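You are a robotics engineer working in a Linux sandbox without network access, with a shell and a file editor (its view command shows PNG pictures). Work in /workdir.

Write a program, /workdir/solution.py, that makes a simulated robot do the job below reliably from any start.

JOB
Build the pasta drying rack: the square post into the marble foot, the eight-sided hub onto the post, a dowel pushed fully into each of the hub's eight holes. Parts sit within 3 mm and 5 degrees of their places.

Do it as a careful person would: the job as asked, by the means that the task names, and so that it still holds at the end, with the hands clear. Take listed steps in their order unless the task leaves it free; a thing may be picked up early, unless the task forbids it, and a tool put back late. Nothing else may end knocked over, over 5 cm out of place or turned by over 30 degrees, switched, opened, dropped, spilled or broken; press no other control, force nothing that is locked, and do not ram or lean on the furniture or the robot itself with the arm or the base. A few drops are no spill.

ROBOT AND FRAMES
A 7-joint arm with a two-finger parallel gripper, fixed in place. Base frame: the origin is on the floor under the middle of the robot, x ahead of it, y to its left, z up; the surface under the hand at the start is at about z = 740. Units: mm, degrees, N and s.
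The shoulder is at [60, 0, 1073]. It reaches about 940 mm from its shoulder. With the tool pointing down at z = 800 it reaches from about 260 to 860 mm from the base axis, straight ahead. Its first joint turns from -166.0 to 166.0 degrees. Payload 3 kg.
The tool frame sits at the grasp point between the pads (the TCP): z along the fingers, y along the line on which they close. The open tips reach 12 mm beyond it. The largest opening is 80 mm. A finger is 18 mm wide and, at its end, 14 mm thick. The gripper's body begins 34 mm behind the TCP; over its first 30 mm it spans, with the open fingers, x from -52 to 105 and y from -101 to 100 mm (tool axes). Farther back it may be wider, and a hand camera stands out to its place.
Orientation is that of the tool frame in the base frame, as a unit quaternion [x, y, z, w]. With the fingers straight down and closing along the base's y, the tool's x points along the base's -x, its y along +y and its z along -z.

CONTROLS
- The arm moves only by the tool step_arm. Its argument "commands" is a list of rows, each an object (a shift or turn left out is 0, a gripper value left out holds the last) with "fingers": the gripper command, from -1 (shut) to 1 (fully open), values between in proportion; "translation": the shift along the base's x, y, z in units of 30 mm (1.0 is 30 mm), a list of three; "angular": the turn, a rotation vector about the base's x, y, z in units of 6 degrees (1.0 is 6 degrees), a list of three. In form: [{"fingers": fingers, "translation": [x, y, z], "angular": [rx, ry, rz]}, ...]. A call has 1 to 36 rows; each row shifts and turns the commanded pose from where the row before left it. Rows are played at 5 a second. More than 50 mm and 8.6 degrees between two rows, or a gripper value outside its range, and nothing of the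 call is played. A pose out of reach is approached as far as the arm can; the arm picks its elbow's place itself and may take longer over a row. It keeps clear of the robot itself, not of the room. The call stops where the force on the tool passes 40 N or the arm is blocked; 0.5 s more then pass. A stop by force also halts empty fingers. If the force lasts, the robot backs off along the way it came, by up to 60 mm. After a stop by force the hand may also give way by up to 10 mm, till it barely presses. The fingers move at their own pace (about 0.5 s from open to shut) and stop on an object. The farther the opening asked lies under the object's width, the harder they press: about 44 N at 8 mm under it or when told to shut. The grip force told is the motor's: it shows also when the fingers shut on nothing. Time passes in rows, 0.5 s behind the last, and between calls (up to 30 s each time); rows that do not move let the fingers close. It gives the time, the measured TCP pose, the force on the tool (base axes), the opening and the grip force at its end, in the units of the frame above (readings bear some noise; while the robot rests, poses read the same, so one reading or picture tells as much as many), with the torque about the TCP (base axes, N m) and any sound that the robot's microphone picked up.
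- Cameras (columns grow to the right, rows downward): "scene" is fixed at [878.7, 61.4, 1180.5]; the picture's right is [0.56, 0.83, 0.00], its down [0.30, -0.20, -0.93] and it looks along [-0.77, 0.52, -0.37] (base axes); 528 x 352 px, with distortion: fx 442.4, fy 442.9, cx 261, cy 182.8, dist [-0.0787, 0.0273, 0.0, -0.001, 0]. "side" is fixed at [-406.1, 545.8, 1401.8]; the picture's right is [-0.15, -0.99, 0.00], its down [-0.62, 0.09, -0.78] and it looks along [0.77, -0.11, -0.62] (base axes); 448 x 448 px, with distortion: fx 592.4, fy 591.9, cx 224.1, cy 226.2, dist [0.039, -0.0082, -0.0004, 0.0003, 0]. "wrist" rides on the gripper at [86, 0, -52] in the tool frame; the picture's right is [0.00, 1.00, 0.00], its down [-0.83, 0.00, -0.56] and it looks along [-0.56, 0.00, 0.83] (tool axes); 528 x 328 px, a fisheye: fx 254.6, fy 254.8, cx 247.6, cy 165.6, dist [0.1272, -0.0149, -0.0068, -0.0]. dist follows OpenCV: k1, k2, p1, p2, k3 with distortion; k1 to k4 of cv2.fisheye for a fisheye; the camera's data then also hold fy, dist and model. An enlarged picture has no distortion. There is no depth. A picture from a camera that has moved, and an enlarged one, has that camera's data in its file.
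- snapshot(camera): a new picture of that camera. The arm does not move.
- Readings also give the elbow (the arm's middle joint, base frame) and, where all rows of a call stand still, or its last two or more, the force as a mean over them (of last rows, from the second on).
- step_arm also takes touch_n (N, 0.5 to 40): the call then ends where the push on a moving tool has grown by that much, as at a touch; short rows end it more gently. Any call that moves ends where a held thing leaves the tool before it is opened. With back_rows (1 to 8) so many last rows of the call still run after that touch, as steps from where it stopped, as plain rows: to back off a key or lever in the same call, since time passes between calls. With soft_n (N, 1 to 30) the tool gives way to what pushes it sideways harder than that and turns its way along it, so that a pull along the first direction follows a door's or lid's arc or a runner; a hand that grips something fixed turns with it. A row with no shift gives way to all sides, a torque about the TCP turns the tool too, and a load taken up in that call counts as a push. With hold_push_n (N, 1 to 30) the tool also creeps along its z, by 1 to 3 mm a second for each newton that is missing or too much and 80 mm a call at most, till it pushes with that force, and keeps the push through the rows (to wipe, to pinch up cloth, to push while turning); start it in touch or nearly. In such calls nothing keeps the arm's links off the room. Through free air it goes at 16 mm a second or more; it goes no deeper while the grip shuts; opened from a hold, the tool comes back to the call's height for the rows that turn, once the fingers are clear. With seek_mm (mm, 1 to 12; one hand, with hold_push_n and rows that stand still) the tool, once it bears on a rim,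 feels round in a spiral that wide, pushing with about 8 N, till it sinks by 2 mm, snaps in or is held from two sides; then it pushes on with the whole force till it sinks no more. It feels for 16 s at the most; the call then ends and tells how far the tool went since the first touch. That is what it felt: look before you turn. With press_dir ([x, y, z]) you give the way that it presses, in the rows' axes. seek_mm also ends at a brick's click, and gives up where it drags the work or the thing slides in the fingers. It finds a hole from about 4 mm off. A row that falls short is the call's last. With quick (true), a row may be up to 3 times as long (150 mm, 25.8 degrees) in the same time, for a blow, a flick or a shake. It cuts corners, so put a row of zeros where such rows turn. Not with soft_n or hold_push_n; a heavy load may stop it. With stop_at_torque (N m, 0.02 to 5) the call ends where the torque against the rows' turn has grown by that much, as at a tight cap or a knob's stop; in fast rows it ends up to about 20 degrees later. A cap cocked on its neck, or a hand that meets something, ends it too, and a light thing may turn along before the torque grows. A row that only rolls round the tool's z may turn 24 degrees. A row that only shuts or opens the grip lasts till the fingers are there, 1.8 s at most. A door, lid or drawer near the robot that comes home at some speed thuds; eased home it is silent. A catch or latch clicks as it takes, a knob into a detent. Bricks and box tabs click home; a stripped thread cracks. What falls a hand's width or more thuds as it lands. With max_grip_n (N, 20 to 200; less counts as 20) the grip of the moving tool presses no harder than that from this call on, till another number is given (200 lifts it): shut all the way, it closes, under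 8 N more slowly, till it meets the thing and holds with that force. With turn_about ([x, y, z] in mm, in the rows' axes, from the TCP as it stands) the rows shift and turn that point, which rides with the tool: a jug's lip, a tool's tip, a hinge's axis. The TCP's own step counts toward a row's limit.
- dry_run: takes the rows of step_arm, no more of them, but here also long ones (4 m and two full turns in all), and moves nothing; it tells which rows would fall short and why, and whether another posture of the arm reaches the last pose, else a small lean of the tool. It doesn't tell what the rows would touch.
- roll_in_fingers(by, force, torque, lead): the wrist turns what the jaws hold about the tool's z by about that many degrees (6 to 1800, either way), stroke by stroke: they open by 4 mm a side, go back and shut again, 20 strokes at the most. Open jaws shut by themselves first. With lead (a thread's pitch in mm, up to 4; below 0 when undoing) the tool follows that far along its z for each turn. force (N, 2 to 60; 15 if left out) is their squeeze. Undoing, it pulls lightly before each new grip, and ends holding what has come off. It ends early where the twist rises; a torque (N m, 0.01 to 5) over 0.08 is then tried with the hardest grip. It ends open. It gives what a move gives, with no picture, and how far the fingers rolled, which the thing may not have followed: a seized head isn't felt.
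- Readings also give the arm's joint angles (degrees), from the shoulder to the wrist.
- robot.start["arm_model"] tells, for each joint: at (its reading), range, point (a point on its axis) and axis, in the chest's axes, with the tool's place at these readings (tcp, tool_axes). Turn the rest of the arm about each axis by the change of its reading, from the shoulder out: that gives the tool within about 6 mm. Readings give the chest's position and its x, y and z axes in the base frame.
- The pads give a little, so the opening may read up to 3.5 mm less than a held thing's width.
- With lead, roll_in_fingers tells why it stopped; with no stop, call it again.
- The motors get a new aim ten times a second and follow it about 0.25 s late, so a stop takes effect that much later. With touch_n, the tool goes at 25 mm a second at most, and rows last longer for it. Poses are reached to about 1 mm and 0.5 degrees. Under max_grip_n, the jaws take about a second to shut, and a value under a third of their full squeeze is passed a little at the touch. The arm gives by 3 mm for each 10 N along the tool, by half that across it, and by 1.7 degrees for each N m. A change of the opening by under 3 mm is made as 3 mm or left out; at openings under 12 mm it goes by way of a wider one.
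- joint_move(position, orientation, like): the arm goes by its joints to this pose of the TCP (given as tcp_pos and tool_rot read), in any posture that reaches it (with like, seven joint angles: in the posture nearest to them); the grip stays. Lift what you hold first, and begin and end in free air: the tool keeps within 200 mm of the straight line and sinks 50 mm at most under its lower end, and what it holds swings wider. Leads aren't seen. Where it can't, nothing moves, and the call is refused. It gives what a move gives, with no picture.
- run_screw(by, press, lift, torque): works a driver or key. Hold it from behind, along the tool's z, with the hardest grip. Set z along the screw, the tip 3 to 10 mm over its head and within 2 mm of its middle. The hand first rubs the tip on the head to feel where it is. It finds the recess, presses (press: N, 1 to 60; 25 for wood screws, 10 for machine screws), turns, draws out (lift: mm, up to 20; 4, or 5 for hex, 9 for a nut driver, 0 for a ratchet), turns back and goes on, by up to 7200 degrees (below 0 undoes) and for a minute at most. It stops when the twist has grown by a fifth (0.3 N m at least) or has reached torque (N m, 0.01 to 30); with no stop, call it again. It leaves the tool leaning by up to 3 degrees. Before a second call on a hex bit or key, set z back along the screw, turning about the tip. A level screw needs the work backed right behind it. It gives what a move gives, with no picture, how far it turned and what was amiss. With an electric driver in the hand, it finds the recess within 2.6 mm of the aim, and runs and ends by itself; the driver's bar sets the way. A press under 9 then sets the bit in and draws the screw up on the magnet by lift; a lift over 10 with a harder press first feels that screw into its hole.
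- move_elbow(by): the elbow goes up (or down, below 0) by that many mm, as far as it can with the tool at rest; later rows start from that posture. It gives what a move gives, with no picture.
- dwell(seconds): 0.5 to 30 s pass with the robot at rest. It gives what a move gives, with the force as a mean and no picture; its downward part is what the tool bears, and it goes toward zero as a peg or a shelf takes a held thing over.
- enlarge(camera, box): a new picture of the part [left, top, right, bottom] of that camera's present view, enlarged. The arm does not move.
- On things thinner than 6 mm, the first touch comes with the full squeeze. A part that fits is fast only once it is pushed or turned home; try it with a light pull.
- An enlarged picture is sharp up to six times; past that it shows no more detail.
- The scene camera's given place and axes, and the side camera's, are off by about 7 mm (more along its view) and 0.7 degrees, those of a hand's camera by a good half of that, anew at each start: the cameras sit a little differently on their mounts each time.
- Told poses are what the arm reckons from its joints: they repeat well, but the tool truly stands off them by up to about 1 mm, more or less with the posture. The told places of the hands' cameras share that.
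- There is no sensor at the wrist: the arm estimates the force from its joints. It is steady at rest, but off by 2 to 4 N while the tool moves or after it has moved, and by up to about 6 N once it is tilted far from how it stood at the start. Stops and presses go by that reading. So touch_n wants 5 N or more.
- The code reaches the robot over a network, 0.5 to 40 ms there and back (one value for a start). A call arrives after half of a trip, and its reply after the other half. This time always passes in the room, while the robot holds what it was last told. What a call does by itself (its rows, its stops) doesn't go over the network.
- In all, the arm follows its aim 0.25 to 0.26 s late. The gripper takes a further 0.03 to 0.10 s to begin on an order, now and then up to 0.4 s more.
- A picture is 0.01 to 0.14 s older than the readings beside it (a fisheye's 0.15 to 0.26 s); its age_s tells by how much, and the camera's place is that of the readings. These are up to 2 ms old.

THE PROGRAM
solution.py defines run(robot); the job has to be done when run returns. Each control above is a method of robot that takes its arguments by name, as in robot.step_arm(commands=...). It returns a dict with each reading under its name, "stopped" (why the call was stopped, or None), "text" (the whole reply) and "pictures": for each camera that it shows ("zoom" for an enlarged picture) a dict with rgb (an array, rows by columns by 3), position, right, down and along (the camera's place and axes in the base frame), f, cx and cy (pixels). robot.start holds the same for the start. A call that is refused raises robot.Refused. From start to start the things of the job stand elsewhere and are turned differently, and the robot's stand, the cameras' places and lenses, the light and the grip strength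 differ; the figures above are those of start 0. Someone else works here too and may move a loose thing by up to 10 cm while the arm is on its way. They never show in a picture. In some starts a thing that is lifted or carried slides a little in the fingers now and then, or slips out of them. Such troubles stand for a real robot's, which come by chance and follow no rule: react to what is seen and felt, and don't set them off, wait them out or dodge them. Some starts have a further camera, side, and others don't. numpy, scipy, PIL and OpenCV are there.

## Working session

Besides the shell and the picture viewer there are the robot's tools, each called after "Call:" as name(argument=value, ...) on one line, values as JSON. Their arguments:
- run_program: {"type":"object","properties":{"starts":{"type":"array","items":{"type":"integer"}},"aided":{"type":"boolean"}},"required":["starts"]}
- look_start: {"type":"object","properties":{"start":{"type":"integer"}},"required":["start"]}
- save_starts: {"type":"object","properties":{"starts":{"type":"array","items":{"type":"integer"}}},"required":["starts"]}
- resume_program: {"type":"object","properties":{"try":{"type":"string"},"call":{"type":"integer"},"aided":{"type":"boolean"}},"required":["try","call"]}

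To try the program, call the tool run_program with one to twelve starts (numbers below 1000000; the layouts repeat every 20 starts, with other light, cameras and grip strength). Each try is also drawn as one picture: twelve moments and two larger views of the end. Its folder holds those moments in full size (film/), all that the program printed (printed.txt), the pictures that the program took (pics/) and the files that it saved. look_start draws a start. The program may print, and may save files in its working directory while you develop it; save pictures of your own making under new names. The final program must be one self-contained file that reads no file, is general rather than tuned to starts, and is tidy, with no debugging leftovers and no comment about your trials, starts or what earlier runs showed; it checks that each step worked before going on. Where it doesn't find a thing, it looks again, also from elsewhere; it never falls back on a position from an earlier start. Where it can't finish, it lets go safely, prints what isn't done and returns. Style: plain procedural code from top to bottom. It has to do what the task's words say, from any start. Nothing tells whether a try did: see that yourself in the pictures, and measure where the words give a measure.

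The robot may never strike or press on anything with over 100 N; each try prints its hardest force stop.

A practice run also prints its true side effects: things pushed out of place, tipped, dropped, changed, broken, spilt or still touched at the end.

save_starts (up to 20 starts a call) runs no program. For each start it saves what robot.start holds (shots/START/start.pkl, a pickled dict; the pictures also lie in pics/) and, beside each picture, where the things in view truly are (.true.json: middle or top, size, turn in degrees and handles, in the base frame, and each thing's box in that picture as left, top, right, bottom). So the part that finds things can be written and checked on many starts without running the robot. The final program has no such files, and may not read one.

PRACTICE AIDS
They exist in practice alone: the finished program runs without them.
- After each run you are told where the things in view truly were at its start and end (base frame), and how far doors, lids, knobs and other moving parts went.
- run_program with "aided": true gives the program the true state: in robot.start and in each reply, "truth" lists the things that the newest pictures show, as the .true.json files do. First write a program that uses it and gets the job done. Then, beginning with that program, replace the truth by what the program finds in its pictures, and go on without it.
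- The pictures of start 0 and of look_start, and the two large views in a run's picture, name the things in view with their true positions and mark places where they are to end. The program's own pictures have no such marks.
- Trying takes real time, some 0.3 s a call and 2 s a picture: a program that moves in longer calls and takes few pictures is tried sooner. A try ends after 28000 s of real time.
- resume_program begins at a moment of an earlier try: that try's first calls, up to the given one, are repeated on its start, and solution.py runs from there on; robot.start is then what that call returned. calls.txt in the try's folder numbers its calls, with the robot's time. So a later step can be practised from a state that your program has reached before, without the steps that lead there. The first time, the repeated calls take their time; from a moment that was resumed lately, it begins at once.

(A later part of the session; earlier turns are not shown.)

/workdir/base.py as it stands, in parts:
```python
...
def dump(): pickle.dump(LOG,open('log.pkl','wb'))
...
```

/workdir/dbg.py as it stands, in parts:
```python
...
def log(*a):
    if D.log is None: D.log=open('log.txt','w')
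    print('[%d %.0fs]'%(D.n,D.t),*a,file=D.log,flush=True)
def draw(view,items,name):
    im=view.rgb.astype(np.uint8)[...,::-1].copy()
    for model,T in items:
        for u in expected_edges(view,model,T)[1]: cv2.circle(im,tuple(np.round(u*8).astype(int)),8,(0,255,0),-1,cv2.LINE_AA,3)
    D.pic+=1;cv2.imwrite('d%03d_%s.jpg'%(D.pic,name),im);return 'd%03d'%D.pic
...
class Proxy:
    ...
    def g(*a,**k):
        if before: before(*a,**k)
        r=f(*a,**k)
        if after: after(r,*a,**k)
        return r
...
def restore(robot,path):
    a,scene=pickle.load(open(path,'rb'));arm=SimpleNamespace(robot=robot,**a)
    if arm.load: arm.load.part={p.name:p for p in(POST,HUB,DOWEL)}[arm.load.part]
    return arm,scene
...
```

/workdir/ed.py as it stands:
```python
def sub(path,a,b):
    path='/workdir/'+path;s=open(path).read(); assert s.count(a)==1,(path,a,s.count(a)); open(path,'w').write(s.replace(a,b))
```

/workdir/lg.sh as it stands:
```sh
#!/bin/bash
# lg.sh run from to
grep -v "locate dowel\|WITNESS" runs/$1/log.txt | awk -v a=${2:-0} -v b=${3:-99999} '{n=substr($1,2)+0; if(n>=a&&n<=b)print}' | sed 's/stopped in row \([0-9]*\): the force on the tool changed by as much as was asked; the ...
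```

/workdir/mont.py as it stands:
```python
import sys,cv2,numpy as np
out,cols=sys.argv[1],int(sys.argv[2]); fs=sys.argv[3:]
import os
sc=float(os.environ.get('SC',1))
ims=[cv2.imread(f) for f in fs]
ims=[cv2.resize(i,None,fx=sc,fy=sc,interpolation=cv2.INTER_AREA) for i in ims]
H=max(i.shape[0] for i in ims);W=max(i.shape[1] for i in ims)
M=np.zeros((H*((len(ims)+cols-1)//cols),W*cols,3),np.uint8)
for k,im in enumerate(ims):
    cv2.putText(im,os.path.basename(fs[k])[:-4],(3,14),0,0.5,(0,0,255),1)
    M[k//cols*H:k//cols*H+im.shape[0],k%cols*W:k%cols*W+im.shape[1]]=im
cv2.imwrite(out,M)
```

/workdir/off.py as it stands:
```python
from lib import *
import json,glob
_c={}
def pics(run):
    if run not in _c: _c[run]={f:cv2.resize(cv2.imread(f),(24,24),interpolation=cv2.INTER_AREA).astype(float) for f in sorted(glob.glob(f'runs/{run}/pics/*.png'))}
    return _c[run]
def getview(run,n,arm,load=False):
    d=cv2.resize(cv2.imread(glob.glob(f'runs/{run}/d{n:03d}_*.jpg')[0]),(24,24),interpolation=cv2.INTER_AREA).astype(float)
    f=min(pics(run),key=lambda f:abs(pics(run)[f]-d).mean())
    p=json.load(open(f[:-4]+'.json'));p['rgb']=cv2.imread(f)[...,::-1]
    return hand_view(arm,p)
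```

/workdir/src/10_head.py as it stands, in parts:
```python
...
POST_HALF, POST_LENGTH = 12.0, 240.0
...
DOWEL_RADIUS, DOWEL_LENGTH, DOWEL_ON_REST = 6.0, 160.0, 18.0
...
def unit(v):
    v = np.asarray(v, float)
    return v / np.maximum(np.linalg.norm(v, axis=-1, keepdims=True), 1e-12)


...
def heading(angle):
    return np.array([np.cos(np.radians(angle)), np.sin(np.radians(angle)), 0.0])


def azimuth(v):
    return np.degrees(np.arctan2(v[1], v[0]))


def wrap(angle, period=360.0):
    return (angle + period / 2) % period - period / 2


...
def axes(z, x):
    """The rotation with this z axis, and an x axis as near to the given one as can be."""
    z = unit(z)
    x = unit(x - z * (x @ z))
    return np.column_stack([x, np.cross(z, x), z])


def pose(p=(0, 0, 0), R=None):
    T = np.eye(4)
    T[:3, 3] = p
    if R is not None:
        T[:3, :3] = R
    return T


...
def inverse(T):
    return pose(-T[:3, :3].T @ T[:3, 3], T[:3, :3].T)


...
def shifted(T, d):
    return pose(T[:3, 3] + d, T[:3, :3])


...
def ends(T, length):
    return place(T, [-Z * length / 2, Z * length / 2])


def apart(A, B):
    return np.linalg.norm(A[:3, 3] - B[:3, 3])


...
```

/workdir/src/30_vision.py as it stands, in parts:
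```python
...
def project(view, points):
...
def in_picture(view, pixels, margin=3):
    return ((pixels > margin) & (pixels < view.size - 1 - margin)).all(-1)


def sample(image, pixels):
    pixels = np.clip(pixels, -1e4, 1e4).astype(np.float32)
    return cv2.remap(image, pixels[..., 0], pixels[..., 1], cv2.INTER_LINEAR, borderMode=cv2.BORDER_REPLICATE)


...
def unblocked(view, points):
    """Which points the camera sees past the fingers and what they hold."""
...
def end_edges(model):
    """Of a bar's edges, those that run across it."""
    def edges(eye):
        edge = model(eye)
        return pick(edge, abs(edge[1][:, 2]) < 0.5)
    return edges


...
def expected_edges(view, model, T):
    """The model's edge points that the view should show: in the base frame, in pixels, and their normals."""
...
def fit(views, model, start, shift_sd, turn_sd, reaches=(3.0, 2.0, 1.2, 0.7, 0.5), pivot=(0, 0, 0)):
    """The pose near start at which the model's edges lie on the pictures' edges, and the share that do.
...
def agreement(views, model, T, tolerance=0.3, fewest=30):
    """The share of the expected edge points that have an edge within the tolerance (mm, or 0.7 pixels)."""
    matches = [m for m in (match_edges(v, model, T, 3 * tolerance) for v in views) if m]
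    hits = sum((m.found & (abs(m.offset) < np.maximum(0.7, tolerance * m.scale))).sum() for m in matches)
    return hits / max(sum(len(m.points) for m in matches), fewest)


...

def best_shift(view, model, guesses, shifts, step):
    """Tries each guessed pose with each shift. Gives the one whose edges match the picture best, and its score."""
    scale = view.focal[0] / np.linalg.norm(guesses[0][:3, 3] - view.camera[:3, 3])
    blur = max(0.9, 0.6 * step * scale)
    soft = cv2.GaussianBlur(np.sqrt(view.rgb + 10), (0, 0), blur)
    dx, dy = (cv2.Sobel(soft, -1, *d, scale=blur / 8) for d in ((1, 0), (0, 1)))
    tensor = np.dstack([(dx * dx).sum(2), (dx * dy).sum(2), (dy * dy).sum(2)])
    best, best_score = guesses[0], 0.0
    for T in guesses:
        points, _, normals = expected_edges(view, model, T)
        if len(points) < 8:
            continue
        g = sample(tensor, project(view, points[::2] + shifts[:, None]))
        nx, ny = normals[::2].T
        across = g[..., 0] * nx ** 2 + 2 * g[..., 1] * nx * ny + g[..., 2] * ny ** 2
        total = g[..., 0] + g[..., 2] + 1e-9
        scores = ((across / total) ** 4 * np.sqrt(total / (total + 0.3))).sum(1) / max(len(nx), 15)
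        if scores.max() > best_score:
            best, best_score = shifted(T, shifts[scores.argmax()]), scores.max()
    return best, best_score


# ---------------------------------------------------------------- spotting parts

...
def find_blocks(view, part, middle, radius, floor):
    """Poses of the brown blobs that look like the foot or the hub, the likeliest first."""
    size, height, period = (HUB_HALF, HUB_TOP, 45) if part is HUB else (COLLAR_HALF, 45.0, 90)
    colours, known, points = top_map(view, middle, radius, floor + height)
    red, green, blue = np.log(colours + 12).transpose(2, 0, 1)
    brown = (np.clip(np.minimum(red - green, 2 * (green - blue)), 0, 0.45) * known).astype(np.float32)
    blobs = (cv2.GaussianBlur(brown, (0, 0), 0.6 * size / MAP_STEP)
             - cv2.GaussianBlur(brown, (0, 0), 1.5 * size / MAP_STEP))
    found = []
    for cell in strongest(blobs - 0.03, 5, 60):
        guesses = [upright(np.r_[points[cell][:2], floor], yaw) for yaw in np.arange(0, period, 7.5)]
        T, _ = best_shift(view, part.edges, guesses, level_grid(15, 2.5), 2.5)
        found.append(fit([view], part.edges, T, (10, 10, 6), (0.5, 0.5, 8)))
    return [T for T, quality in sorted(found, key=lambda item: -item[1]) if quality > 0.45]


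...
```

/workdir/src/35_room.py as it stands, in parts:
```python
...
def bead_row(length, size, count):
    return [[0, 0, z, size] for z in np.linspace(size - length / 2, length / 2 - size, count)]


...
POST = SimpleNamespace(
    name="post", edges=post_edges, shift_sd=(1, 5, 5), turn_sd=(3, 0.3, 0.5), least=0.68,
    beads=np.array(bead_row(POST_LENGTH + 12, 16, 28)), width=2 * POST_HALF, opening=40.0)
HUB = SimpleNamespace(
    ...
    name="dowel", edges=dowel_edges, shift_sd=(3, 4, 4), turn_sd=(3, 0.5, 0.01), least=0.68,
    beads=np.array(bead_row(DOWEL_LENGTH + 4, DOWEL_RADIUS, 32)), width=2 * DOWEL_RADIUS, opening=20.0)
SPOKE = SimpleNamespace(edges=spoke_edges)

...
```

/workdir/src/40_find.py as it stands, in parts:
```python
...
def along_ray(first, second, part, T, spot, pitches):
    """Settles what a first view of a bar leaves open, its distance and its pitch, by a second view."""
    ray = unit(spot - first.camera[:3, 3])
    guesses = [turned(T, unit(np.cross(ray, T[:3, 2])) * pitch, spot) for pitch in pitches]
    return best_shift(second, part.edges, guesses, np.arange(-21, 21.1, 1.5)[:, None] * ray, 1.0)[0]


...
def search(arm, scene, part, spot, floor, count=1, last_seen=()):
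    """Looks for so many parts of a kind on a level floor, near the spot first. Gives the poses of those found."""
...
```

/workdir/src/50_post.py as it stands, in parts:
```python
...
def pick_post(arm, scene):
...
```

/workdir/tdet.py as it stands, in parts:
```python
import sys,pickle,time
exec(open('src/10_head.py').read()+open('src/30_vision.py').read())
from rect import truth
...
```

View /workdir/tmp/m.png

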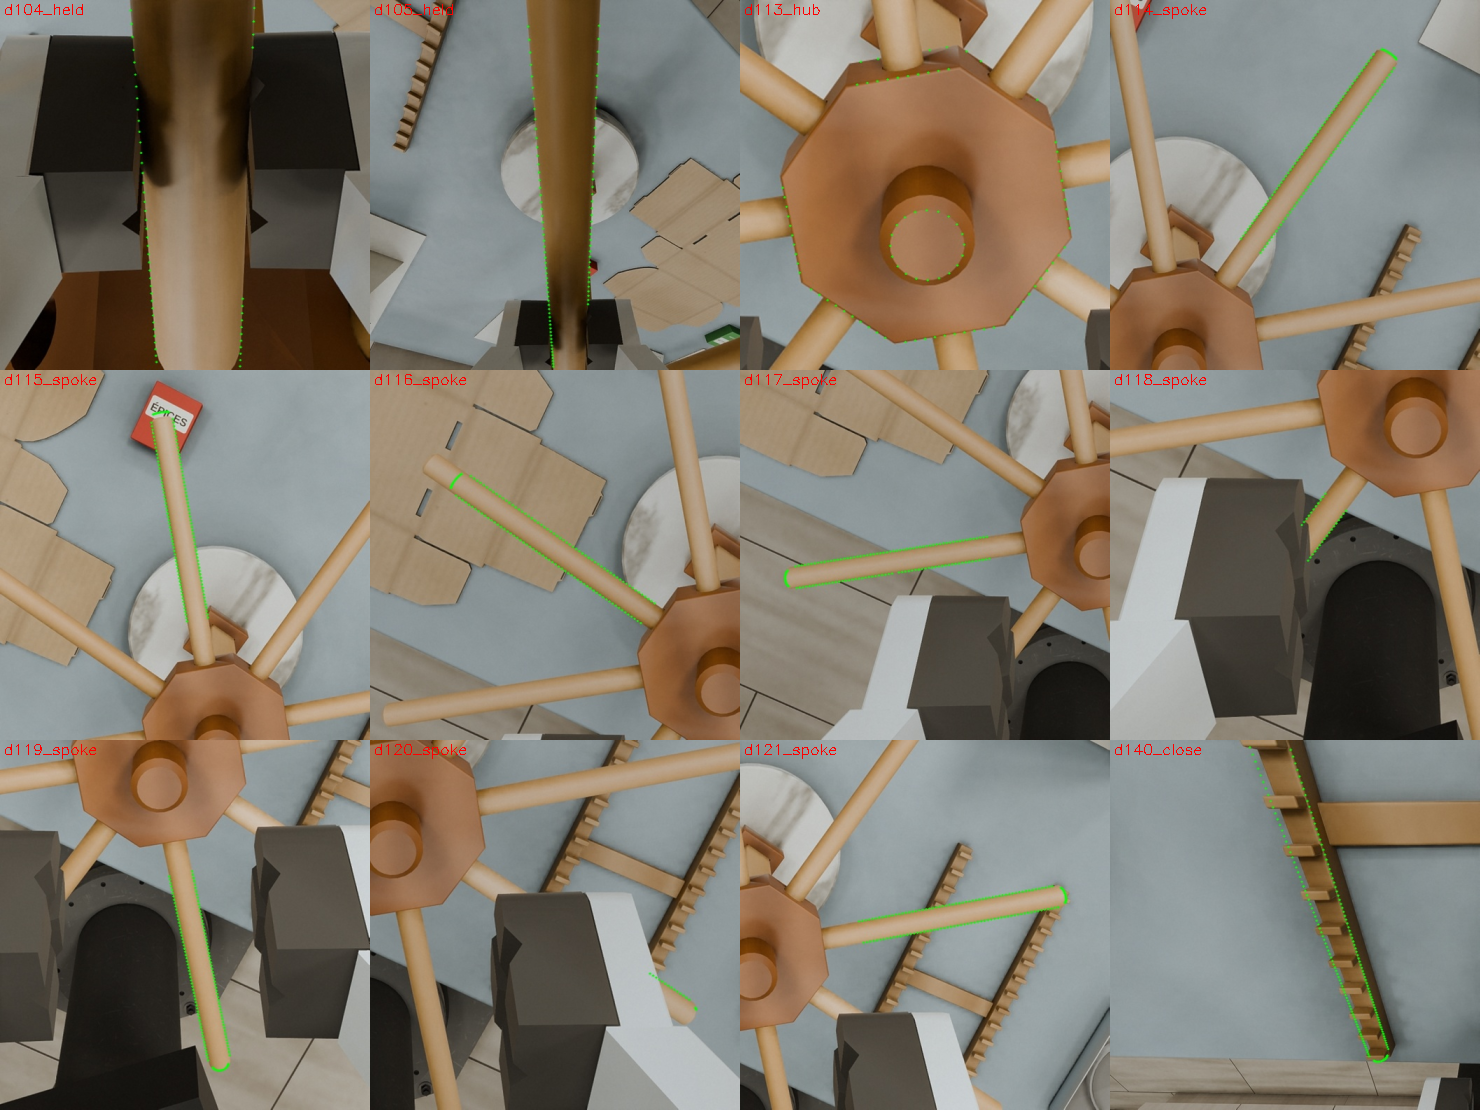

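```bash
cd /workdir && for r in 017_start0 018_start1 018_start2 018_start3 018_start4; do echo "=== $r"; ./lg.sh $r | awk '/== stand_post/{p=1} /== pick_dowel/{p=0} p' | grep -v "jump\|plan grip" | cut -c1-200; done | head -170
```

```text
=== 017_start0
[109 143s] == stand_post cpu 14
[109 143s] !! TROUBLE there is no clear way ['build', 'stand_post', 'look_at_socket', 'travel']
[109 143s] == survey cpu 15
[114 152s]   locate foot None  q 0.40 d030 TRUE e box [208.0, 824.0, 749.0] yaw -45.0 tilt 0
[115 152s]   locate foot None  q 0.33 d031 TRUE dowel [448.0, 520.0, 758.0] yaw 38.0 tilt 90
[116 152s]   locate foot None  q 0.19 d032 TRUE d hub [97.0, 537.0, 779.0] yaw 43.0 tilt 0
[117 152s]   locate foot None  q 0.00 d033 TRUE  foot [298.0, 628.0, 767.0] yaw -129.0 tilt 0
[122 160s]   locate foot [295.2 627.3 737.2] z[0.003, -0.003, 1.0] x51.0 moved [ 0.8 -1.6  1. ] q 0.93 d034 TRUE  foot [298.0, 628.0, 767.0] yaw -129.0 tilt 0
[127 169s]   locate hub [ 95.9 536.  739.8] z[-0.003, 0.0, 1.0] x-2.1 moved [ 0.8 -0.8  0.9] q 0.93 d035 TRUE d hub [97.0, 537.0, 779.0] yaw 43.0 tilt 0
[127 169s] == stand_post cpu 16
[127 169s] !! TROUBLE there is no clear way ['build', 'stand_post', 'look_at_socket', 'travel']
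[127 169s] == survey cpu 17
[130 171s]   locate foot None  q 0.39 d036 TRUE e box [208.0, 824.0, 749.0] yaw -45.0 tilt 0
[131 171s]   locate foot None  q 0.34 d037 TRUE dowel [448.0, 520.0, 758.0] yaw 38.0 tilt 90
[132 171s]   locate foot None  q 0.00 d038 TRUE  foot [298.0, 628.0, 767.0] yaw -129.0 tilt 0
[137 180s]   locate foot [295.  627.3 737.1] z[0.003, -0.001, 1.0] x51.0 moved [ 0.8 -1.   0.8] q 0.92 d039 TRUE  foot [298.0, 628.0, 767.0] yaw -129.0 tilt 0
[142 187s]   locate hub [ 95.5 535.9 739.6] z[-0.003, 0.002, 1.0] x-2.2 moved [ 1.1 -0.7  1.4] q 0.94 d040 TRUE d hub [97.0, 537.0, 779.0] yaw 43.0 tilt 0
[142 187s] == stand_post cpu 18
[142 187s] !! TROUBLE there is no clear way ['build', 'stand_post', 'look_at_socket', 'travel']
[142 187s] == let_go cpu 19
[151 212s] == survey cpu 19
[156 219s]   locate foot [297.6 625.4 737. ] z[-0.005, 0.002, 1.0] x51.1 moved [ 0.8 -0.9  1. ] q 0.88 d041 TRUE  foot [298.0, 628.0, 767.0] yaw -129.0 tilt 0
[159 221s]   locate post [428.9 649.3 751.9] z[-0.639, 0.769, -0.002] x-144.4 moved [-1.4 -0.1  0.3] q 0.70 d042 TRUE  post [429.0, 651.0, 752.0] yaw -141.0 tilt 90
[161 221s]   locate hub [ 95.5 535.7 739.1] z[-0.008, -0.004, 1.0] x-2.2 moved [-0.  -0.2 -0.5] q 0.83 d043 TRUE d hub [97.0, 537.0, 779.0] yaw 43.0 tilt 0
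[175 221s] == pick_post cpu 22
[183 242s]   close_in [430.6 649.3 750.9] z[-0.635, 0.773, 0.001] x-139.2 moved [ 1.6  0.1 -1. ] q 0.96 d057 d058 TRUE  post [429.0, 651.0, 752.0] yaw -141.0 tilt 90
[188 249s]   grasped post miss [-0.58  0.02 -0.09] [ 0.03  0.05 -0.  ] op 23.6 F [-0.11 -0.96  0.82] q [ 59.  56.   0.  81.  -4.  37. -67.]
[191 252s]   in hand post tip [-134.62    0.35    6.85] change [-0.01  0.35 -2.24] turn [ 0.04  0.02 -0.01] op 23.6 q 1.00 d059 d060
[193 257s] == stand_post cpu 23
[198 268s]   locate foot [295.1 626.4 737.2] z[-0.004, 0.002, 1.0] x51.1 moved [-2.6  1.   0.2] q 0.77 d061 TRUE  foot [298.0, 628.0, 767.0] yaw -129.0 tilt 0
[202 272s]   in hand post tip [-134.76   -1.21    6.97] change [-0.14 -1.57  0.12] turn [-0.18 -0.12  0.08] op 23.6 q 0.97 d062 d063
[207 278s]    STOPPED step_arm {'touch_n': 8} row 3 touch F [-1.4, -2.9, -0.3] tcp [300.9, 623.0, 931.3]
[208 289s]    STOPPED step_arm {'hold_push_n': 15, 'press_dir': [0, 0, -1], 'seek_mm': 5} stopped in row 5: it sank and bears again, or is held from two sides F [-1.1, -3.2, -1.2] tcp [303.2, 623.7, 8
[208 289s]   pressed (15, 1) {'seek_mm': 5} [303.2 623.7 881.8] [-0.54 -4.12  5.12]
[209 293s]   pressed (15, 3) {} [303.5 623.8 881.8] [-2.16 -8.09 13.81]
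[209 293s]   seat left 3.8 F [-2.16 -8.09 13.81]
[213 298s]   locate foot with the post [298.3 626.4 740.6] z[-0.003, 0.004, 1.0] x51.3 moved [3.2 0.  3.4] q 0.82 d064 TRUE  foot [298.0, 628.0, 767.0] yaw -129.0 tilt 0
[213 298s] == pick_hub cpu 24
[220 310s]   locate hub [ 97.2 535.9 739.2] z[0.002, 0.004, 1.0] x-2.2 moved [1.7 0.2 0.1] q 0.90 d065 TRUE d hub [97.0, 537.0, 779.0] yaw 43.0 tilt 0
[225 319s]   grasped hub miss [ 0.22  0.19 -0.16] [-0.07  0.61 -0.03] op 26.0 F [ 0.6  -0.94  0.19] q [ 83.  25.   2. 140.  -3.  -2.   1.]
[227 321s]   in hand hub tip [21.68  0.02 64.73] change [ 0.04 -0.11 -0.62] turn [ 0.24  0.16 -0.16] op 26.0 q 0.74 d066
[227 321s]   collar [(0.6), (0.08)] d067
[227 321s] == mount_hub cpu 24
[234 331s]   post top [298.13 626.69 986.11] [298.3 626.3 866.1] z[0.002, -0.003, -1.0] x50.0 q 0.63 d068 d069 TRUE  post [298.0, 628.0, 866.0] yaw 142.0 tilt 0
[236 333s]   in hand hub tip [21.48  0.19 65.25] change [-0.2   0.17  0.51] turn [-0.26 -0.06  0.06] op 26.0 q 0.77 d070
[242 345s]   pressed (15, 3) {} [ 298.7  627.2 1026.2] [-1.38 -1.83 13.17]
[242 345s]   seat left -0.6 F [-1.38 -1.83 13.17]
[245 351s] !! TROUBLE the hand didn't get where it should (None) ['build', 'mount_hub', 'move']
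[245 351s] == survey cpu 24
[250 360s]   locate hub [297.2 626.4 956.7] z[-0.001, -0.0, 1.0] x4.7 moved [ 0.9 -0.5  1.6] q 0.93 d071 TRUE d hub [298.0, 628.0, 997.0] yaw 50.0 tilt 0
[251 360s]    spoke [ 416.6  633.1 1000.4] z[0.998, 0.046, 0.045] x-177.8 0.15 q 0.15 d072 TRUE d hub [298.0, 628.0, 997.0] yaw 50.0 tilt 0
[252 360s]    spoke [ 378.9  718.1 1000.5] z[0.676, 0.735, 0.044] x-133.3 0.11 q 0.11 d073 TRUE d hub [298.0, 628.0, 997.0] yaw 50.0 tilt 0
[253 360s]    spoke [ 286.4  745.9 1000.2] z[-0.093, 0.995, 0.044] x-86.3 0.15 q 0.15 d074 TRUE d hub [298.0, 628.0, 997.0] yaw 50.0 tilt 0
[254 360s]    spoke [ 208.2  707.9 1000.2] z[-0.727, 0.685, 0.043] x-45.3 0.10 q 0.10 d075 TRUE d hub [298.0, 628.0, 997.0] yaw 50.0 tilt 0
[255 360s]    spoke [ 176.4  621.4 1000.1] z[-0.999, -0.022, 0.042] x1.3 0.00 q 0.00 d076 TRUE d hub [298.0, 628.0, 997.0] yaw 50.0 tilt 0
[256 360s]    spoke [231.9 541.5 999.6] z[-0.586, -0.809, 0.043] x54.8 0.07 q 0.07 d077 TRUE d hub [298.0, 628.0, 997.0] yaw 50.0 tilt 0
[257 360s]    spoke [307.7 537.9 998.9] z[0.141, -0.989, 0.044] x99.7 0.19 q 0.19 d078 TRUE d hub [298.0, 628.0, 997.0] yaw 50.0 tilt 0
[258 360s]    spoke [367.3 564.2 999.2] z[0.732, -0.679, 0.044] x138.8 0.23 q 0.29 d079 TRUE d hub [298.0, 628.0, 997.0] yaw 50.0 tilt 0
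[258 360s]   holes {}
=== 018_start1
[82 106s] == stand_post cpu 6
[87 116s]   locate foot [454.2 579.5 738.1] z[-0.002, 0.002, 1.0] x42.5 moved [-0.3  1.1 -1.5] q 0.95 d035 TRUE  foot [455.0, 578.0, 767.0] yaw -48.0 tilt 0
[91 120s]   in hand post tip [-149.3     0.53   14.78] change [0.64 0.87 6.14] turn [ 0.02  1.97 -0.19] op 23.6 q 0.93 d036 d037
[96 130s]    STOPPED step_arm {'touch_n': 8} row 23 touch F [0.5, -1.1, -1.5] tcp [460.5, 571.8, 895.9]
[97 134s]   pressed (15, 3) {} [460.7 572.1 895.9] [-2.05 -5.32 13.63]
[99 136s]   seat left 2.1 F [ 0.47 -0.94 -0.88]
[102 140s]   locate foot with the post [454.6 578.3 740.7] z[-0.003, 0.005, 1.0] x42.5 moved [ 0.4 -1.2  2.5] q 0.89 d038 TRUE  foot [455.0, 578.0, 767.0] yaw -48.0 tilt 0
[102 140s] == pick_hub cpu 6
[109 152s]   locate hub [299.7 498.8 739.1] z[0.003, 0.002, 1.0] x16.7 moved [2.5 0.1 0.4] q 0.87 d039 TRUE d hub [300.0, 498.0, 779.0] yaw -73.0 tilt 0
[114 160s]   grasped hub miss [-0.57 -0.34  0.06] [ 0.18 -0.39 -0.08] op 26.0 F [ 2.09 -0.67  0.23] q [ 64.  26.  -0. 137.  -5.  -2.   4.]
[116 162s]   in hand hub tip [21.92  1.   65.39] change [ 0.52  0.9  -0.27] turn [-0.39  0.04  0.11] op 26.0 q 0.69 d040
[116 162s]   collar [(0.53), (0.0)] d041
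[116 162s] == mount_hub cpu 7
[123 173s]   post top [454.8  578.68 986.31] [454.7 579.  866.3] z[-0.001, 0.003, -1.0] x42.9 q 0.96 d042 d043 TRUE  post [455.0, 578.0, 866.0] yaw 132.0 tilt 0
[125 175s]   in hand hub tip [21.6   0.35 65.08] change [-0.32 -0.64 -0.31] turn [0.25 0.07 0.11] op 26.0 q 0.78 d044
[131 187s]   pressed (15, 3) {} [ 455.2  578.6 1025.9] [ 0.93 -0.66 13.05]
[134 191s]   seat left -1.0 F [0.8  0.16 2.69]
[137 195s]   locate hub [454.5 579.  957. ] z[-0.0, 0.001, 1.0] x42.7 moved [-0.3  0.5 -0.3] q 0.91 d045 TRUE d hub [455.0, 578.0, 997.0] yaw -47.0 tilt 0
=== 018_start2
[117 145s] == stand_post cpu 11
[122 155s]   locate foot [277.4 653.3 737.9] z[-0.001, -0.001, 1.0] x36.8 moved [1.5 1.6 0.4] q 0.90 d051 TRUE  foot [277.0, 652.0, 767.0] yaw 37.0 tilt 0
[126 159s]   in hand post tip [-118.42   -0.25   31.76] change [0.11 0.25 0.63] turn [0.05 0.02 0.03] op 23.6 q 0.93 d052 d053
[131 166s]    STOPPED step_arm {'touch_n': 8} row 6 touch F [0.5, -0.9, -2.4] tcp [282.9, 644.7, 911.3]
[132 186s]   pressed (15, 1) {'seek_mm': 5} [278.  641.8 864.1] [-0.7  -1.38  3.89]
[133 190s]   pressed (15, 3) {} [278.  641.9 864.1] [ 5.06 -6.36 13.61]
[135 192s]   seat left -1.8 F [ 5.95 -3.7   0.1 ]
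[138 196s]   locate foot with the post [272.8 649.2 739.9] z[0.001, 0.003, 1.0] x36.2 moved [-4.6 -4.1  2. ] q 0.78 d054 TRUE  foot [273.0, 648.0, 767.0] yaw 36.0 tilt 0
[138 196s] == pick_hub cpu 11
[145 209s]   locate hub [102.7 592.2 739.3] z[0.001, 0.002, 1.0] x20.3 moved [1.7 0.5 0.4] q 0.89 d055 TRUE d hub [103.0, 591.0, 779.0] yaw 20.0 tilt 0
[150 217s]   grasped hub miss [ 0.17  0.34 -0.4 ] [-0.09  0.02 -0.27] op 26.0 F [ 0.45 -0.28 -2.25] q [ 85.  30.   1. 128.  -3.   4.   2.]
[152 219s]   in hand hub tip [20.96 -0.16 64.91] change [-0.61 -0.23 -0.22] turn [ 0.41 -0.52 -0.28] op 26.0 q 0.84 d056
[152 219s]   collar [(0.9), (0.0)] d057
[152 219s] == mount_hub cpu 11
[159 229s]   post top [272.95 649.31 986.67] [273.  649.7 866.7] z[0.0, 0.003, -1.0] x37.7 q 0.96 d058 d059 TRUE  post [273.0, 648.0, 866.0] yaw 126.0 tilt 0
[161 232s]   in hand hub tip [21.77  0.42 64.92] change [0.81 0.58 0.02] turn [-0.85  0.29 -0.28] op 26.0 q 0.77 d060
[166 239s]    STOPPED step_arm {'touch_n': 8} row 6 touch F [0.7, -2.2, -2.8] tcp [272.6, 650.2, 1051.9]
[167 258s]   pressed (15, 1) {'seek_mm': 5} [ 275.2  645.4 1025.7] [-0.94 -1.49  4.28]
[168 261s]   pressed (15, 3) {} [ 274.9  645.4 1025.6] [-2.9   3.68 13.09]
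[172 266s]   seat left -1.5 F [-3.38  3.43 -3.04]
[175 271s]   locate hub [273.2 649.4 957.5] z[-0.002, -0.004, 1.0] x37.3 moved [-0.9  4.8  0.1] q 0.89 d061 TRUE d hub [274.0, 648.0, 997.0] yaw 38.0 tilt 0
=== 018_start3
[125 166s] == stand_post cpu 11
[130 178s]   locate foot [261.9 628.9 738.9] z[-0.002, -0.001, 1.0] x36.4 moved [1.7 3.  1.9] q 0.95 d054 TRUE  foot [260.0, 627.0, 767.0] yaw -54.0 tilt 0
[134 182s]   in hand post tip [-149.18    0.04   15.8 ] change [-0.04 -0.65 -2.26] turn [-0.12 -1.22 -0.06] op 23.6 q 0.90 d055 d056
[139 192s]    STOPPED step_arm {'touch_n': 8} row 22 touch F [-1.3, -1.7, 2.1] tcp [247.7, 618.0, 898.3]
[140 196s]   pressed (15, 3) {} [248.1 618.3 898.3] [-1.66 -5.17 13.49]
[143 199s]   seat left 4.7 F [-1.28 -1.04 -0.33]
[146 203s]   locate foot with the post [262.3 628.2 739.7] z[-0.003, -0.001, 1.0] x35.8 moved [ 0.4 -0.7  0.7] q 0.69 d057 TRUE  foot [260.0, 627.0, 767.0] yaw -54.0 tilt 0
[146 203s] == pick_hub cpu 12
[153 215s]   locate hub [215.1 457.8 739.3] z[-0.001, 0.007, 1.0] x4.4 moved [1.7 0.9 0.9] q 0.94 d058 TRUE d hub [214.0, 458.0, 779.0] yaw 139.0 tilt 0
[158 223s]   grasped hub miss [-0.15  0.01 -0.03] [-0.18  0.01 -0.04] op 26.0 F [ 0.69 -0.57  1.36] q [ 72.  20.  -2. 149.  -6.  -8.   5.]
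[160 225s]   in hand hub tip [21.54 -0.13 64.52] change [ 0.05  0.11 -1.01] turn [-0.31 -0.26 -0.09] op 26.0 q 0.75 d059
[160 225s]   collar [(0.2), (0.0)] d060
[160 225s] == mount_hub cpu 12
[167 236s]   post top [260.17 627.11 987.19] [260.1 627.1 867.2] z[-0.0, -0.0, -1.0] x33.9 q 0.97 d061 d062 TRUE  post [260.0, 627.0, 866.0] yaw 126.0 tilt 180
[169 238s]   in hand hub tip [22.03  0.17 64.77] change [0.5  0.29 0.25] turn [-0.11  0.09  0.05] op 26.0 q 0.71 d063
[174 245s]    STOPPED step_arm {'touch_n': 8} row 6 touch F [-0.2, -0.6, 2.1] tcp [260.6, 628.2, 1052.7]
[175 261s]    STOPPED step_arm {'hold_push_n': 15, 'press_dir': [0, 0, -1], 'seek_mm': 5} stopped in row 5: it sank and bears again, or is held from two sides F [1.0, 0.8, 3.2] tcp [256.8, 628.2, 1025
[175 261s]   pressed (15, 1) {'seek_mm': 5} [ 256.8  628.2 1025.7] [ 0.76 -0.42  7.24]
[176 264s]   pressed (15, 3) {} [ 257.2  628.6 1025.6] [ 0.84 -0.7  13.35]
[179 268s]   seat left -2.0 F [-0.13  0.44  1.12]
[182 272s]   locate hub [261.1 627.6 957.2] z[-0.0, 0.004, 1.0] x36.5 moved [ 4.1  0.6 -0.7] q 0.94 d064 TRUE d hub [260.0, 627.0, 997.0] yaw 126.0 tilt 0
=== 018_start4
[63 86s] == stand_post cpu 8
[67 91s]   locate foot [305.  599.5 738. ] z[-0.004, 0.002, 1.0] x59.2 moved [ 1.   0.1 -2.1] q 0.98 d029 TRUE  foot [303.0, 599.0, 767.0] yaw -31.0 tilt 0
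[71 96s]   in hand post tip [-209.49    0.33   12.65] change [0.4  0.22 0.39] turn [ 0.09  0.31 -0.04] op 23.7 q 0.94 d030 d031
[76 103s]    STOPPED step_arm {'touch_n': 8} row 4 touch F [0.1, 0.0, -0.2] tcp [313.7, 594.1, 1005.0]
[77 120s]   pressed (15, 1) {'seek_mm': 5} [ 315.1  589.2 1003.6] [ 0.29 -0.57  6.51]
[78 121s]   seat left 49.9 F [2.66 0.   2.57]
[79 125s] !! TROUBLE the post didn't go into the foot ['_run_module_as_main', '_run_code', 'build', 'stand_post']
[79 125s] == survey cpu 8
[81 127s] == survey cpu 8
[82 127s] == let_go cpu 8
[90 147s] == survey cpu 9
[95 158s]   locate foot [303.3 598.  739.7] z[0.002, 0.002, 1.0] x59.1 moved [ 1.  -0.1  3.2] q 0.88 d032 TRUE  foot [303.0, 599.0, 767.0] yaw -31.0 tilt 0
[98 160s]   locate post [500.1 586.8 752. ] z[-0.742, 0.67, -0.008] x-148.1 moved [-2.6  0.4 -0. ] q 0.91 d033 TRUE  post [500.0, 588.0, 752.0] yaw -132.0 tilt 90
[100 160s]   locate hub [252.  415.9 739.8] z[0.002, 0.0, 1.0] x-3.5 moved [ 0.4 -1.5 -0.1] q 0.94 d034 TRUE d hub [252.0, 417.0, 779.0] yaw -48.0 tilt 0
[119 166s] == pick_post cpu 12
[127 189s]   close_in [500.3 587.9 751.6] z[-0.741, 0.671, -0.004] x-139.0 moved [ 0.2  1.1 -0.4] q 0.94 d051 d052 TRUE  post [500.0, 588.0, 752.0] yaw -132.0 tilt 90
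[132 197s]   grasped post miss [ 0.38 -0.71  0.4 ] [ 0.06  0.11 -0.15] op 24.0 F [ 0.55  2.13 -0.93] q [ 71.  64. -14.  66.  -8.  57. 111.]
[135 199s]   in hand post tip [-167.92    0.48   70.03] change [ 0.53  0.48 -0.29] turn [0.07 0.04 0.08] op 24.0 q 0.91 d053 d054
[137 205s] == stand_post cpu 16
[142 212s]   locate foot [304.7 599.1 738.9] z[-0.002, 0.002, 1.0] x59.3 moved [ 1.4  1.1 -0.8] q 0.92 d055 TRUE  foot [303.0, 599.0, 767.0] yaw -31.0 tilt 0
[146 216s]   in hand post tip [-167.6    -0.08   69.77] change [ 0.31 -0.56 -0.26] turn [0.07 0.04 0.03] op 24.0 q 0.96 d056 d057
[151 227s]    STOPPED step_arm {'touch_n': 8} row 24 touch F [0.6, -0.2, 0.5] tcp [311.1, 595.2, 928.0]
[152 230s]   pressed (15, 3) {} [311.4 595.6 928. ] [-0.37 -2.7  13.51]
[154 233s]   seat left 1.7 F [ 0.28 -0.63  3.06]
[157 236s]   locate foot with the post [304.7 598.7 740.5] z[-0.004, 0.004, 1.0] x59.2 moved [-0.  -0.4  1.6] q 0.98 d058 TRUE  foot [303.0, 599.0, 767.0] yaw -31.0 tilt 0
[157 236s] == pick_hub cpu 16
[164 247s]   locate hub [252.5 417.6 739.5] z[0.001, 0.004, 1.0] x-3.4 moved [ 0.5  1.8 -0.4] q 0.93 d059 TRUE d hub [252.0, 417.0, 779.0] yaw -48.0 tilt 0
[169 255s]   grasped hub miss [ 0.9   0.6  -0.37] [0.06 0.28 0.  ] op 26.0 F [0.46 1.97 0.26] q [ 64.  18.  -0. 154.  -4. -10.   3.]
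[171 258s]   in hand hub tip [22.11 -0.64 64.49] change [-0.16 -0.6  -0.45] turn [ 0.4  -0.32  0.31] op 26.0 q 0.71 d060
[171 258s]   collar [(1.0), (0.0)] d061
[171 258s] == mount_hub cpu 16
[178 268s]   post top [303.67 599.68 986.6 ] [303.6 599.9 866.6] z[-0.0, 0.002, -1.0] x58.0 q 0.98 d062 d063 TRUE  post [303.0, 599.0, 866.0] yaw 149.0 tilt 180
[180 271s]   in hand hub tip [22.76 -0.85 64.26] change [ 0.65 -0.21 -0.23] turn [-0.32  0.49  0.09] op 26.0 q 0.84 d064
[186 284s]   pressed (15, 3) {} [ 303.3  601.1 1025.8] [ 0.87  0.29 13.25]
[189 287s]   seat left -1.0 F [0.92 2.41 0.01]
[192 291s]   locate hub [303.9 599.9 957.3] z[0.0, 0.003, 1.0] x58.4 moved [ 0.2  0.4 -0.6] q 0.93 d065 TRUE d hub [303.0, 599.0, 997.0] yaw -32.0 tilt 0
```

```bash
cd /workdir && grep -n "swing there" runs/018_start*/log.txt runs/017*/log.txt | cut -c1-420; grep -n -B3 -A3 "swing there" runs/018_start4/log.txt | cut -c1-250 | head -30; sed -n 78,86p runs/018_start4/calls.txt | cut -c1-400; grep -h "locate post\|close_in" runs/018_start*/log.txt runs/017*/log.txt | cut -c1-170 | grep "post"
```

```text
runs/018_start4/log.txt:44:[81 127s] !! TROUBLE the arm can't swing there (it found no way there; nothing moved) ['survey', 'find', 'search', 'lookouts', 'visit', 'travel', 'jump']
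runs/018_start4/log.txt:46:[82 127s] !! TROUBLE the arm can't swing there (it found no way there; nothing moved) ['survey', 'find', 'search', 'lookouts', 'visit', 'travel', 'jump']
41-[78 121s]   seat left 49.9 F [2.66 0.   2.57]
42-[79 125s] !! TROUBLE the post didn't go into the foot ['_run_module_as_main', '_run_code', '<module>', 'run', 'run', 'build', 'stand_post']
43-[79 125s] == survey cpu 8
44:[81 127s] !! TROUBLE the arm can't swing there (it found no way there; nothing moved) ['survey', 'find', 'search', 'lookouts', 'visit', 'travel', 'jump']
45-[81 127s] == survey cpu 8
46:[82 127s] !! TROUBLE the arm can't swing there (it found no way there; nothing moved) ['survey', 'find', 'search', 'lookouts', 'visit', 'travel', 'jump']
47-[82 127s] == let_go cpu 8
48-[83 130s]    jump [ 334.  473. 1140.] like [ 60.  -7.   0. 119.  -2.  60.  85.] got [ 57.  -7.   3. 118.  -1.  61.  84.]
49-[90 147s] == survey cpu 9
78 121.0 s step_arm
79 124.7 s step_arm
80 126.7 s step_arm
81 129.5 s joint_move
82 132.2 s step_arm
83 135.3 s step_arm
84 139.0 s step_arm
85 140.4 s step_arm
86 142.1 s step_arm
[30 47s]   locate post None  q 0.62 d009 TRUE  post [573.0, 650.0, 752.0] yaw -47.0 tilt 90
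[31 47s]   locate post None  q 0.43 d010 TRUE dowel [649.0, 450.0, 758.0] yaw 39.0 tilt 90
[32 47s]   locate post None  q 0.35 d011 TRUE dowel [542.0, 365.0, 758.0] yaw 39.0 tilt 90
[33 47s]   locate post None  q 0.18 d012 TRUE dowel [569.0, 386.0, 758.0] yaw 39.0 tilt 90
[34 47s]   locate post None  q 0.34 d013 TRUE dowel [622.0, 429.0, 758.0] yaw 39.0 tilt 90
[39 55s]   locate post [571.9 651.8 751.6] z[-0.662, 0.75, 0.007] x-29.4 moved [ 1.5 -3.6  0. ] q 0.96 d014 TRUE  post [573.0, 650.0, 752.0] yaw -47.0 tilt 90
[72 90s]   close_in [573.1 651.6 750.5] z[-0.661, 0.75, 0.004] x-58.2 moved [ 1.2 -0.3 -1.1] q 0.96 d031 d032 TRUE  post [573.0, 650.0, 752.0] yaw -47.0 tilt 90
[30 48s]   locate post None  q 0.39 d009 TRUE  post [382.0, 741.0, 752.0] yaw -46.0 tilt 90
[31 48s]   locate post None  q 0.36 d010 TRUE dowel [359.0, 437.0, 758.0] yaw 45.0 tilt 90
[32 48s]   locate post None  q 0.21 d011 TRUE dowel [455.0, 533.0, 758.0] yaw 45.0 tilt 90
[33 48s]   locate post None  q 0.53 d012 TRUE dowel [335.0, 413.0, 758.0] yaw 45.0 tilt 90
[34 48s]   locate post None  q 0.10 d013 TRUE e box [244.0, 859.0, 749.0] yaw -45.0 tilt 0
[39 56s]   locate post [381.2 741.9 752.2] z[-0.669, 0.744, 0.003] x35.0 moved [ 0.9 -1.4  0.3] q 0.96 d014 TRUE  post [382.0, 741.0, 752.0] yaw -46.0 tilt 90
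[69 89s] !! TROUBLE the post isn't where it was ['<module>', 'run', 'run', 'build', 'pick_post', 'close_in']
[78 102s]   locate post [381.4 741.  750.9] z[-0.668, 0.744, -0.001] x-141.8 moved [ 0.4  0.3 -1. ] q 0.68 d031 TRUE  post [382.0, 741.0, 752.0] yaw -46.0 tilt 90
[107 130s]   close_in [380.3 743.7 751. ] z[-0.668, 0.744, 0.004] x-130.4 moved [-1.1  2.7  0.1] q 0.90 d047 d048 TRUE  post [382.0, 741.0, 752.0] yaw -46.0 tilt 90
[27 39s]   locate post [423.6 699.4 752.4] z[-0.76, 0.65, -0.004] x-138.9 moved [-2.5 -1.1  0.5] q 0.99 d010 TRUE  post [423.0, 700.0, 752.0] yaw -38.0 tilt 90
[55 71s]   close_in [423.4 700.2 751.6] z[-0.76, 0.65, -0.002] x-133.3 moved [-0.1  0.8 -0.8] q 0.99 d025 d026 TRUE  post [423.0, 700.0, 752.0] yaw -38.0 tilt 90
[70 98s]   locate post None  q 0.65 d028 TRUE  post [451.0, 733.0, 754.0] yaw -127.0 tilt 89
[71 98s]   locate post None  q 0.40 d029 TRUE dowel [406.0, 447.0, 758.0] yaw 48.0 tilt 90
[72 98s]   locate post None  q 0.31 d030 TRUE dowel [383.0, 422.0, 758.0] yaw 48.0 tilt 90
[73 98s]   locate post None  q 0.52 d031 TRUE dowel [360.0, 397.0, 758.0] yaw 48.0 tilt 90
[74 98s]   locate post None  q 0.31 d032 TRUE dowel [475.0, 522.0, 758.0] yaw 48.0 tilt 90
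[79 106s]   locate post [451.3 732.8 751.9] z[-0.805, 0.593, 0.004] x-121.6 moved [ 4.5 -1.8  0.1] q 0.97 d033 TRUE  post [451.0, 733.0, 754.0] yaw -127.0 tilt 89
[115 151s]   close_in [451.4 732.4 754.3] z[-0.804, 0.595, -0.012] x-135.0 moved [ 0.1 -0.5  2.4] q 0.87 d050 d051 TRUE  post [451.0, 733.0, 754.0] yaw -127.0 tilt 89
[27 41s]   locate post [501.5 585.6 752.1] z[-0.74, 0.673, -0.008] x-149.4 moved [-3.9 -0.2  0. ] q 0.97 d010 TRUE  post [501.0, 587.0, 752.0] yaw -40.0 tilt 90
[53 70s]   close_in [501.1 587.1 752.1] z[-0.74, 0.673, -0.004] x-155.8 moved [-0.4  1.5 -0. ] q 0.97 d025 d026 TRUE  post [501.0, 587.0, 752.0] yaw -40.0 tilt 90
[98 160s]   locate post [500.1 586.8 752. ] z[-0.742, 0.67, -0.008] x-148.1 moved [-2.6  0.4 -0. ] q 0.91 d033 TRUE  post [500.0, 588.0, 752.0] yaw -132.0 tilt 90
[127 189s]   close_in [500.3 587.9 751.6] z[-0.741, 0.671, -0.004] x-139.0 moved [ 0.2  1.1 -0.4] q 0.94 d051 d052 TRUE  post [500.0, 588.0, 752.0] yaw -132.0 tilt 90
[51 72s]   close_in [430.  651.1 751.4] z[-0.636, 0.772, -0.001] x-142.9 moved [-0.2  1.5  1. ] q 0.89 d001 d002 TRUE  post [430.0, 653.0, 752.0] yaw -49.0 tilt 90
[65 98s]   locate post None  q 0.67 d004 TRUE  post [430.0, 653.0, 752.0] yaw -49.0 tilt 90
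[66 98s]   locate post None  q 0.39 d005 TRUE  rest [354.0, 448.0, 749.0] yaw -52.0 tilt 0
[67 98s]   locate post None  q 0.41 d006 TRUE dowel [448.0, 520.0, 758.0] yaw 38.0 tilt 90
[68 98s]   locate post None  q 0.31 d007 TRUE dowel [259.0, 375.0, 758.0] yaw 38.0 tilt 90
[69 98s]   locate post None  q 0.28 d008 TRUE dowel [421.0, 499.0, 758.0] yaw 38.0 tilt 90
[70 98s]   locate post [429.7 650.6 752.1] z[-0.641, 0.768, -0.003] x-144.2 moved [-0.3 -0.5  0.7] q 0.72 d009 TRUE  post [430.0, 653.0, 752.0] yaw -49.0 tilt 90
[94 119s]   close_in [427.8 655.1 750.8] z[-0.636, 0.772, 0.001] x-139.4 moved [-1.9  4.5 -1.3] q 0.95 d024 d025 TRUE  post [430.0, 653.0, 752.0] yaw -49.0 tilt 90
[99 128s]   close_in [429.1 653.1 751.4] z[-0.636, 0.772, 0.001] x-139.7 moved [ 1.3 -2.   0.6] q 0.94 d026 d027 TRUE  post [430.0, 653.0, 752.0] yaw -49.0 tilt 90
[159 221s]   locate post [428.9 649.3 751.9] z[-0.639, 0.769, -0.002] x-144.4 moved [-1.4 -0.1  0.3] q 0.70 d042 TRUE  post [429.0, 651.0, 752.0] yaw -141.0 tilt 90
[183 242s]   close_in [430.6 649.3 750.9] z[-0.635, 0.773, 0.001] x-139.2 moved [ 1.6  0.1 -1. ] q 0.96 d057 d058 TRUE  post [429.0, 651.0, 752.0] yaw -141.0 tilt 90
```

```bash
cd /workdir && cp -r src old/src_018 && python3 - <<'E'
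from ed import sub
s=open('src/30_vision.py').read()
a=s.index('def best_shift');b=s.index('# ---------------------------------------------------------------- spotting parts')
new='''def edge_field(view, T, step):
    """Which way and how much the picture's colour changes, blurred to suit a search round T by steps (mm)."""
    blur = max(0.9, 0.6 * step * view.focal[0] / apart(T, view.camera))
    soft = cv2.GaussianBlur(np.sqrt(view.rgb + 10), (0, 0), blur)
    dx, dy = (cv2.Sobel(soft, -1, *d, scale=blur / 8) for d in ((1, 0), (0, 1)))
    return np.dstack([(dx * dx).sum(2), (dx * dy).sum(2), (dy * dy).sum(2)])


def edge_scores(view, field, points, normals, shifts):
    """For each shift of the points, how clearly the picture has edges there with these normals (0 to 1)."""
    if len(points) < 4:
        return np.zeros(len(shifts))
    pixels = project(view, points + shifts[:, None])
    g, (nx, ny) = sample(field, pixels), normals.T
    across = g[..., 0] * nx ** 2 + 2 * g[..., 1] * nx * ny + g[..., 2] * ny ** 2
    total = g[..., 0] + g[..., 2] + 1e-9
    clear = (across / total) ** 4 * np.sqrt(total / (total + 0.3)) * in_picture(view, pixels, 1)
    return clear.sum(1) / max(len(points), 15)


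def best_shift(view, model, guesses, shifts, step):
    """Tries each guessed pose with each shift. Gives the one whose edges match the picture best."""
    field = edge_field(view, guesses[0], step)
    best, best_score = guesses[0], 0.0
    for T in guesses:
        points, _, normals = expected_edges(view, model, T)
        scores = edge_scores(view, field, points[::2], normals[::2], shifts)
        if scores.max() > best_score:
            best, best_score = shifted(T, shifts[scores.argmax()]), scores.max()
    return best


def slide_to_ends(views, part, T, slides):
    """Slides a bar along its length to where its ends show best and its sides stop."""
    along = T[:3, 2]
    shifts, scores = slides[:, None] * along, -0.1 * abs(slides) / abs(slides).max()
    for view in views:
        field = edge_field(view, T, 1.0)
        points, _, normals = expected_edges(view, end_edges(part.edges), T)
        scores = scores + edge_scores(view, field, points, normals, shifts)
        points, _, normals = expected_edges(view, part.edges, T)
        z = (points - T[:3, 3]) @ along
        last = abs(abs(z) - part.length / 2 + 11) < 8
        beyond = points[last] + np.sign(z[last, None]) * along * 22
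        scores = scores + 0.5 * (edge_scores(view, field, points[last], normals[last], shifts)
                                 - edge_scores(view, field, beyond, normals[last], shifts))
    return shifted(T, shifts[scores.argmax()])


def roughness(view, part, T):
    """The share of a bar's length on which its colour changes in steps, unlike smooth wood's."""
    points = np.linspace(*ends(T, part.length - 16), int(part.length / 2))
    points = points + unit(view.camera[:3, 3] - points) * part.width / 2
    pixels = project(view, points)
    shown = in_picture(view, pixels) & unblocked(view, points)
    shade = np.log(sample(view.smooth, pixels[None])[0].mean(1) + 15)
    steps = abs(np.diff(shade))[shown[1:] & shown[:-1]]
    return (steps > 0.1).sum() / max(len(steps), 10)


'''
s=s[:a]+new+s[b:]
open('src/30_vision.py','w').write(s)
import re,glob
for f in glob.glob('src/*.py'):
    t=open(f).read()
    t=t.replace('T, _ = best_shift(','T = best_shift(').replace('* ray, 1.0)[0]','* ray, 1.0)')
    open(f,'w').write(t)
sub('src/35_room.py','width=2 * POST_HALF, opening=40.0)','length=POST_LENGTH, width=2 * POST_HALF, opening=40.0)')
sub('src/35_room.py','''beads=np.array(bead_row(DOWEL_LENGTH + 4, DOWEL_RADIUS, 32)), width=2 * DOWEL_RADIUS, opening=20.0)
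SPOKE = SimpleNamespace(edges=spoke_edges)''','''beads=np.array(bead_row(DOWEL_LENGTH + 4, DOWEL_RADIUS, 32)), length=DOWEL_LENGTH, width=2 * DOWEL_RADIUS,
    opening=20.0)
SPOKE = SimpleNamespace(edges=spoke_edges, length=DOWEL_LENGTH)''')
E
cat > t11.py <<'E'
from off import *
import re,sys,time
cases=[]
for run in ['018_start1','018_start2','018_start3','018_start4']:
    st=sorted(glob.glob(f'runs/{run}/state_*pick_post.pkl'))[0]
    arm,scene=restore(None,st);arm.opening=80
    for l in open(f'runs/{run}/log.txt'):
        m=re.search(r'locate post .*q ([\d.]+) d(\d+) TRUE  post \[(.*)\] yaw (\S+) tilt (\d+)',l)
        if m:
            v=getview(run,int(m[2]),arm);c=eval('['+m[3]+']')
            cases.append((run,int(m[2]),float(m[1]),v,pose(np.r_[c[:2],752],scene.post[:3,:3] if abs(wrap(float(m[4])-azimuth(scene.post[:3,2]),90))<1.2 else axes(heading(float(m[4])+90*round((azimuth(scene.post[:3,2])-float(m[4]))/90)),Z))))
pickle.dump(cases,open('tmp/postcases.pkl','wb'))
for run,n,q,v,T in cases:
    T2,q2=fit([v],post_edges,T,POST.shift_sd,POST.turn_sd)
    print(run,n,q,'from truth: %.2f'%q2,(inverse(T)@T2)[:3,3],'ends %.2f'%agreement([v],end_edges(post_edges),T2,.6,8),'rough %.2f'%roughness(v,POST,T2),draw(v,[(post_edges,T2)],'x'))
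E
mkdir -p tmp/w && cd tmp/w && rm -f *.jpg && ln -sfn ../../runs runs && ln -sfn .. tmp && PYTHONPATH=/workdir python3 ../../t11.py && cd ../.. && SC=0.75 python3 mont.py tmp/m.png 4 tmp/w/d*.jpg
```

```text
Traceback (most recent call last):
  File "/workdir/tmp/w/../../t11.py", line 1, in <module>
    from off import *
  File "/workdir/off.py", line 1, in <module>
    from lib import *
  File "/workdir/lib.py", line 2, in <module>
    exec(''.join(open(f).read() for f in sorted(glob.glob('/workdir/src/[1-8]*.py')))+open('/workdir/dbg.py').read())
    ~~~~^^^^^^^^^^^^^^^^^^^^^^^^^^^^^^^^^^^^^^^^^^^^^^^^^^^^^^^^^^^^^^^^^^^^^^^^^^^^^^^^^^^^^^^^^^^^^^^^^^^^^^^^^^^^^
  File "<string>", line 10, in <module>
ModuleNotFoundError: No module named 'cv2'
```

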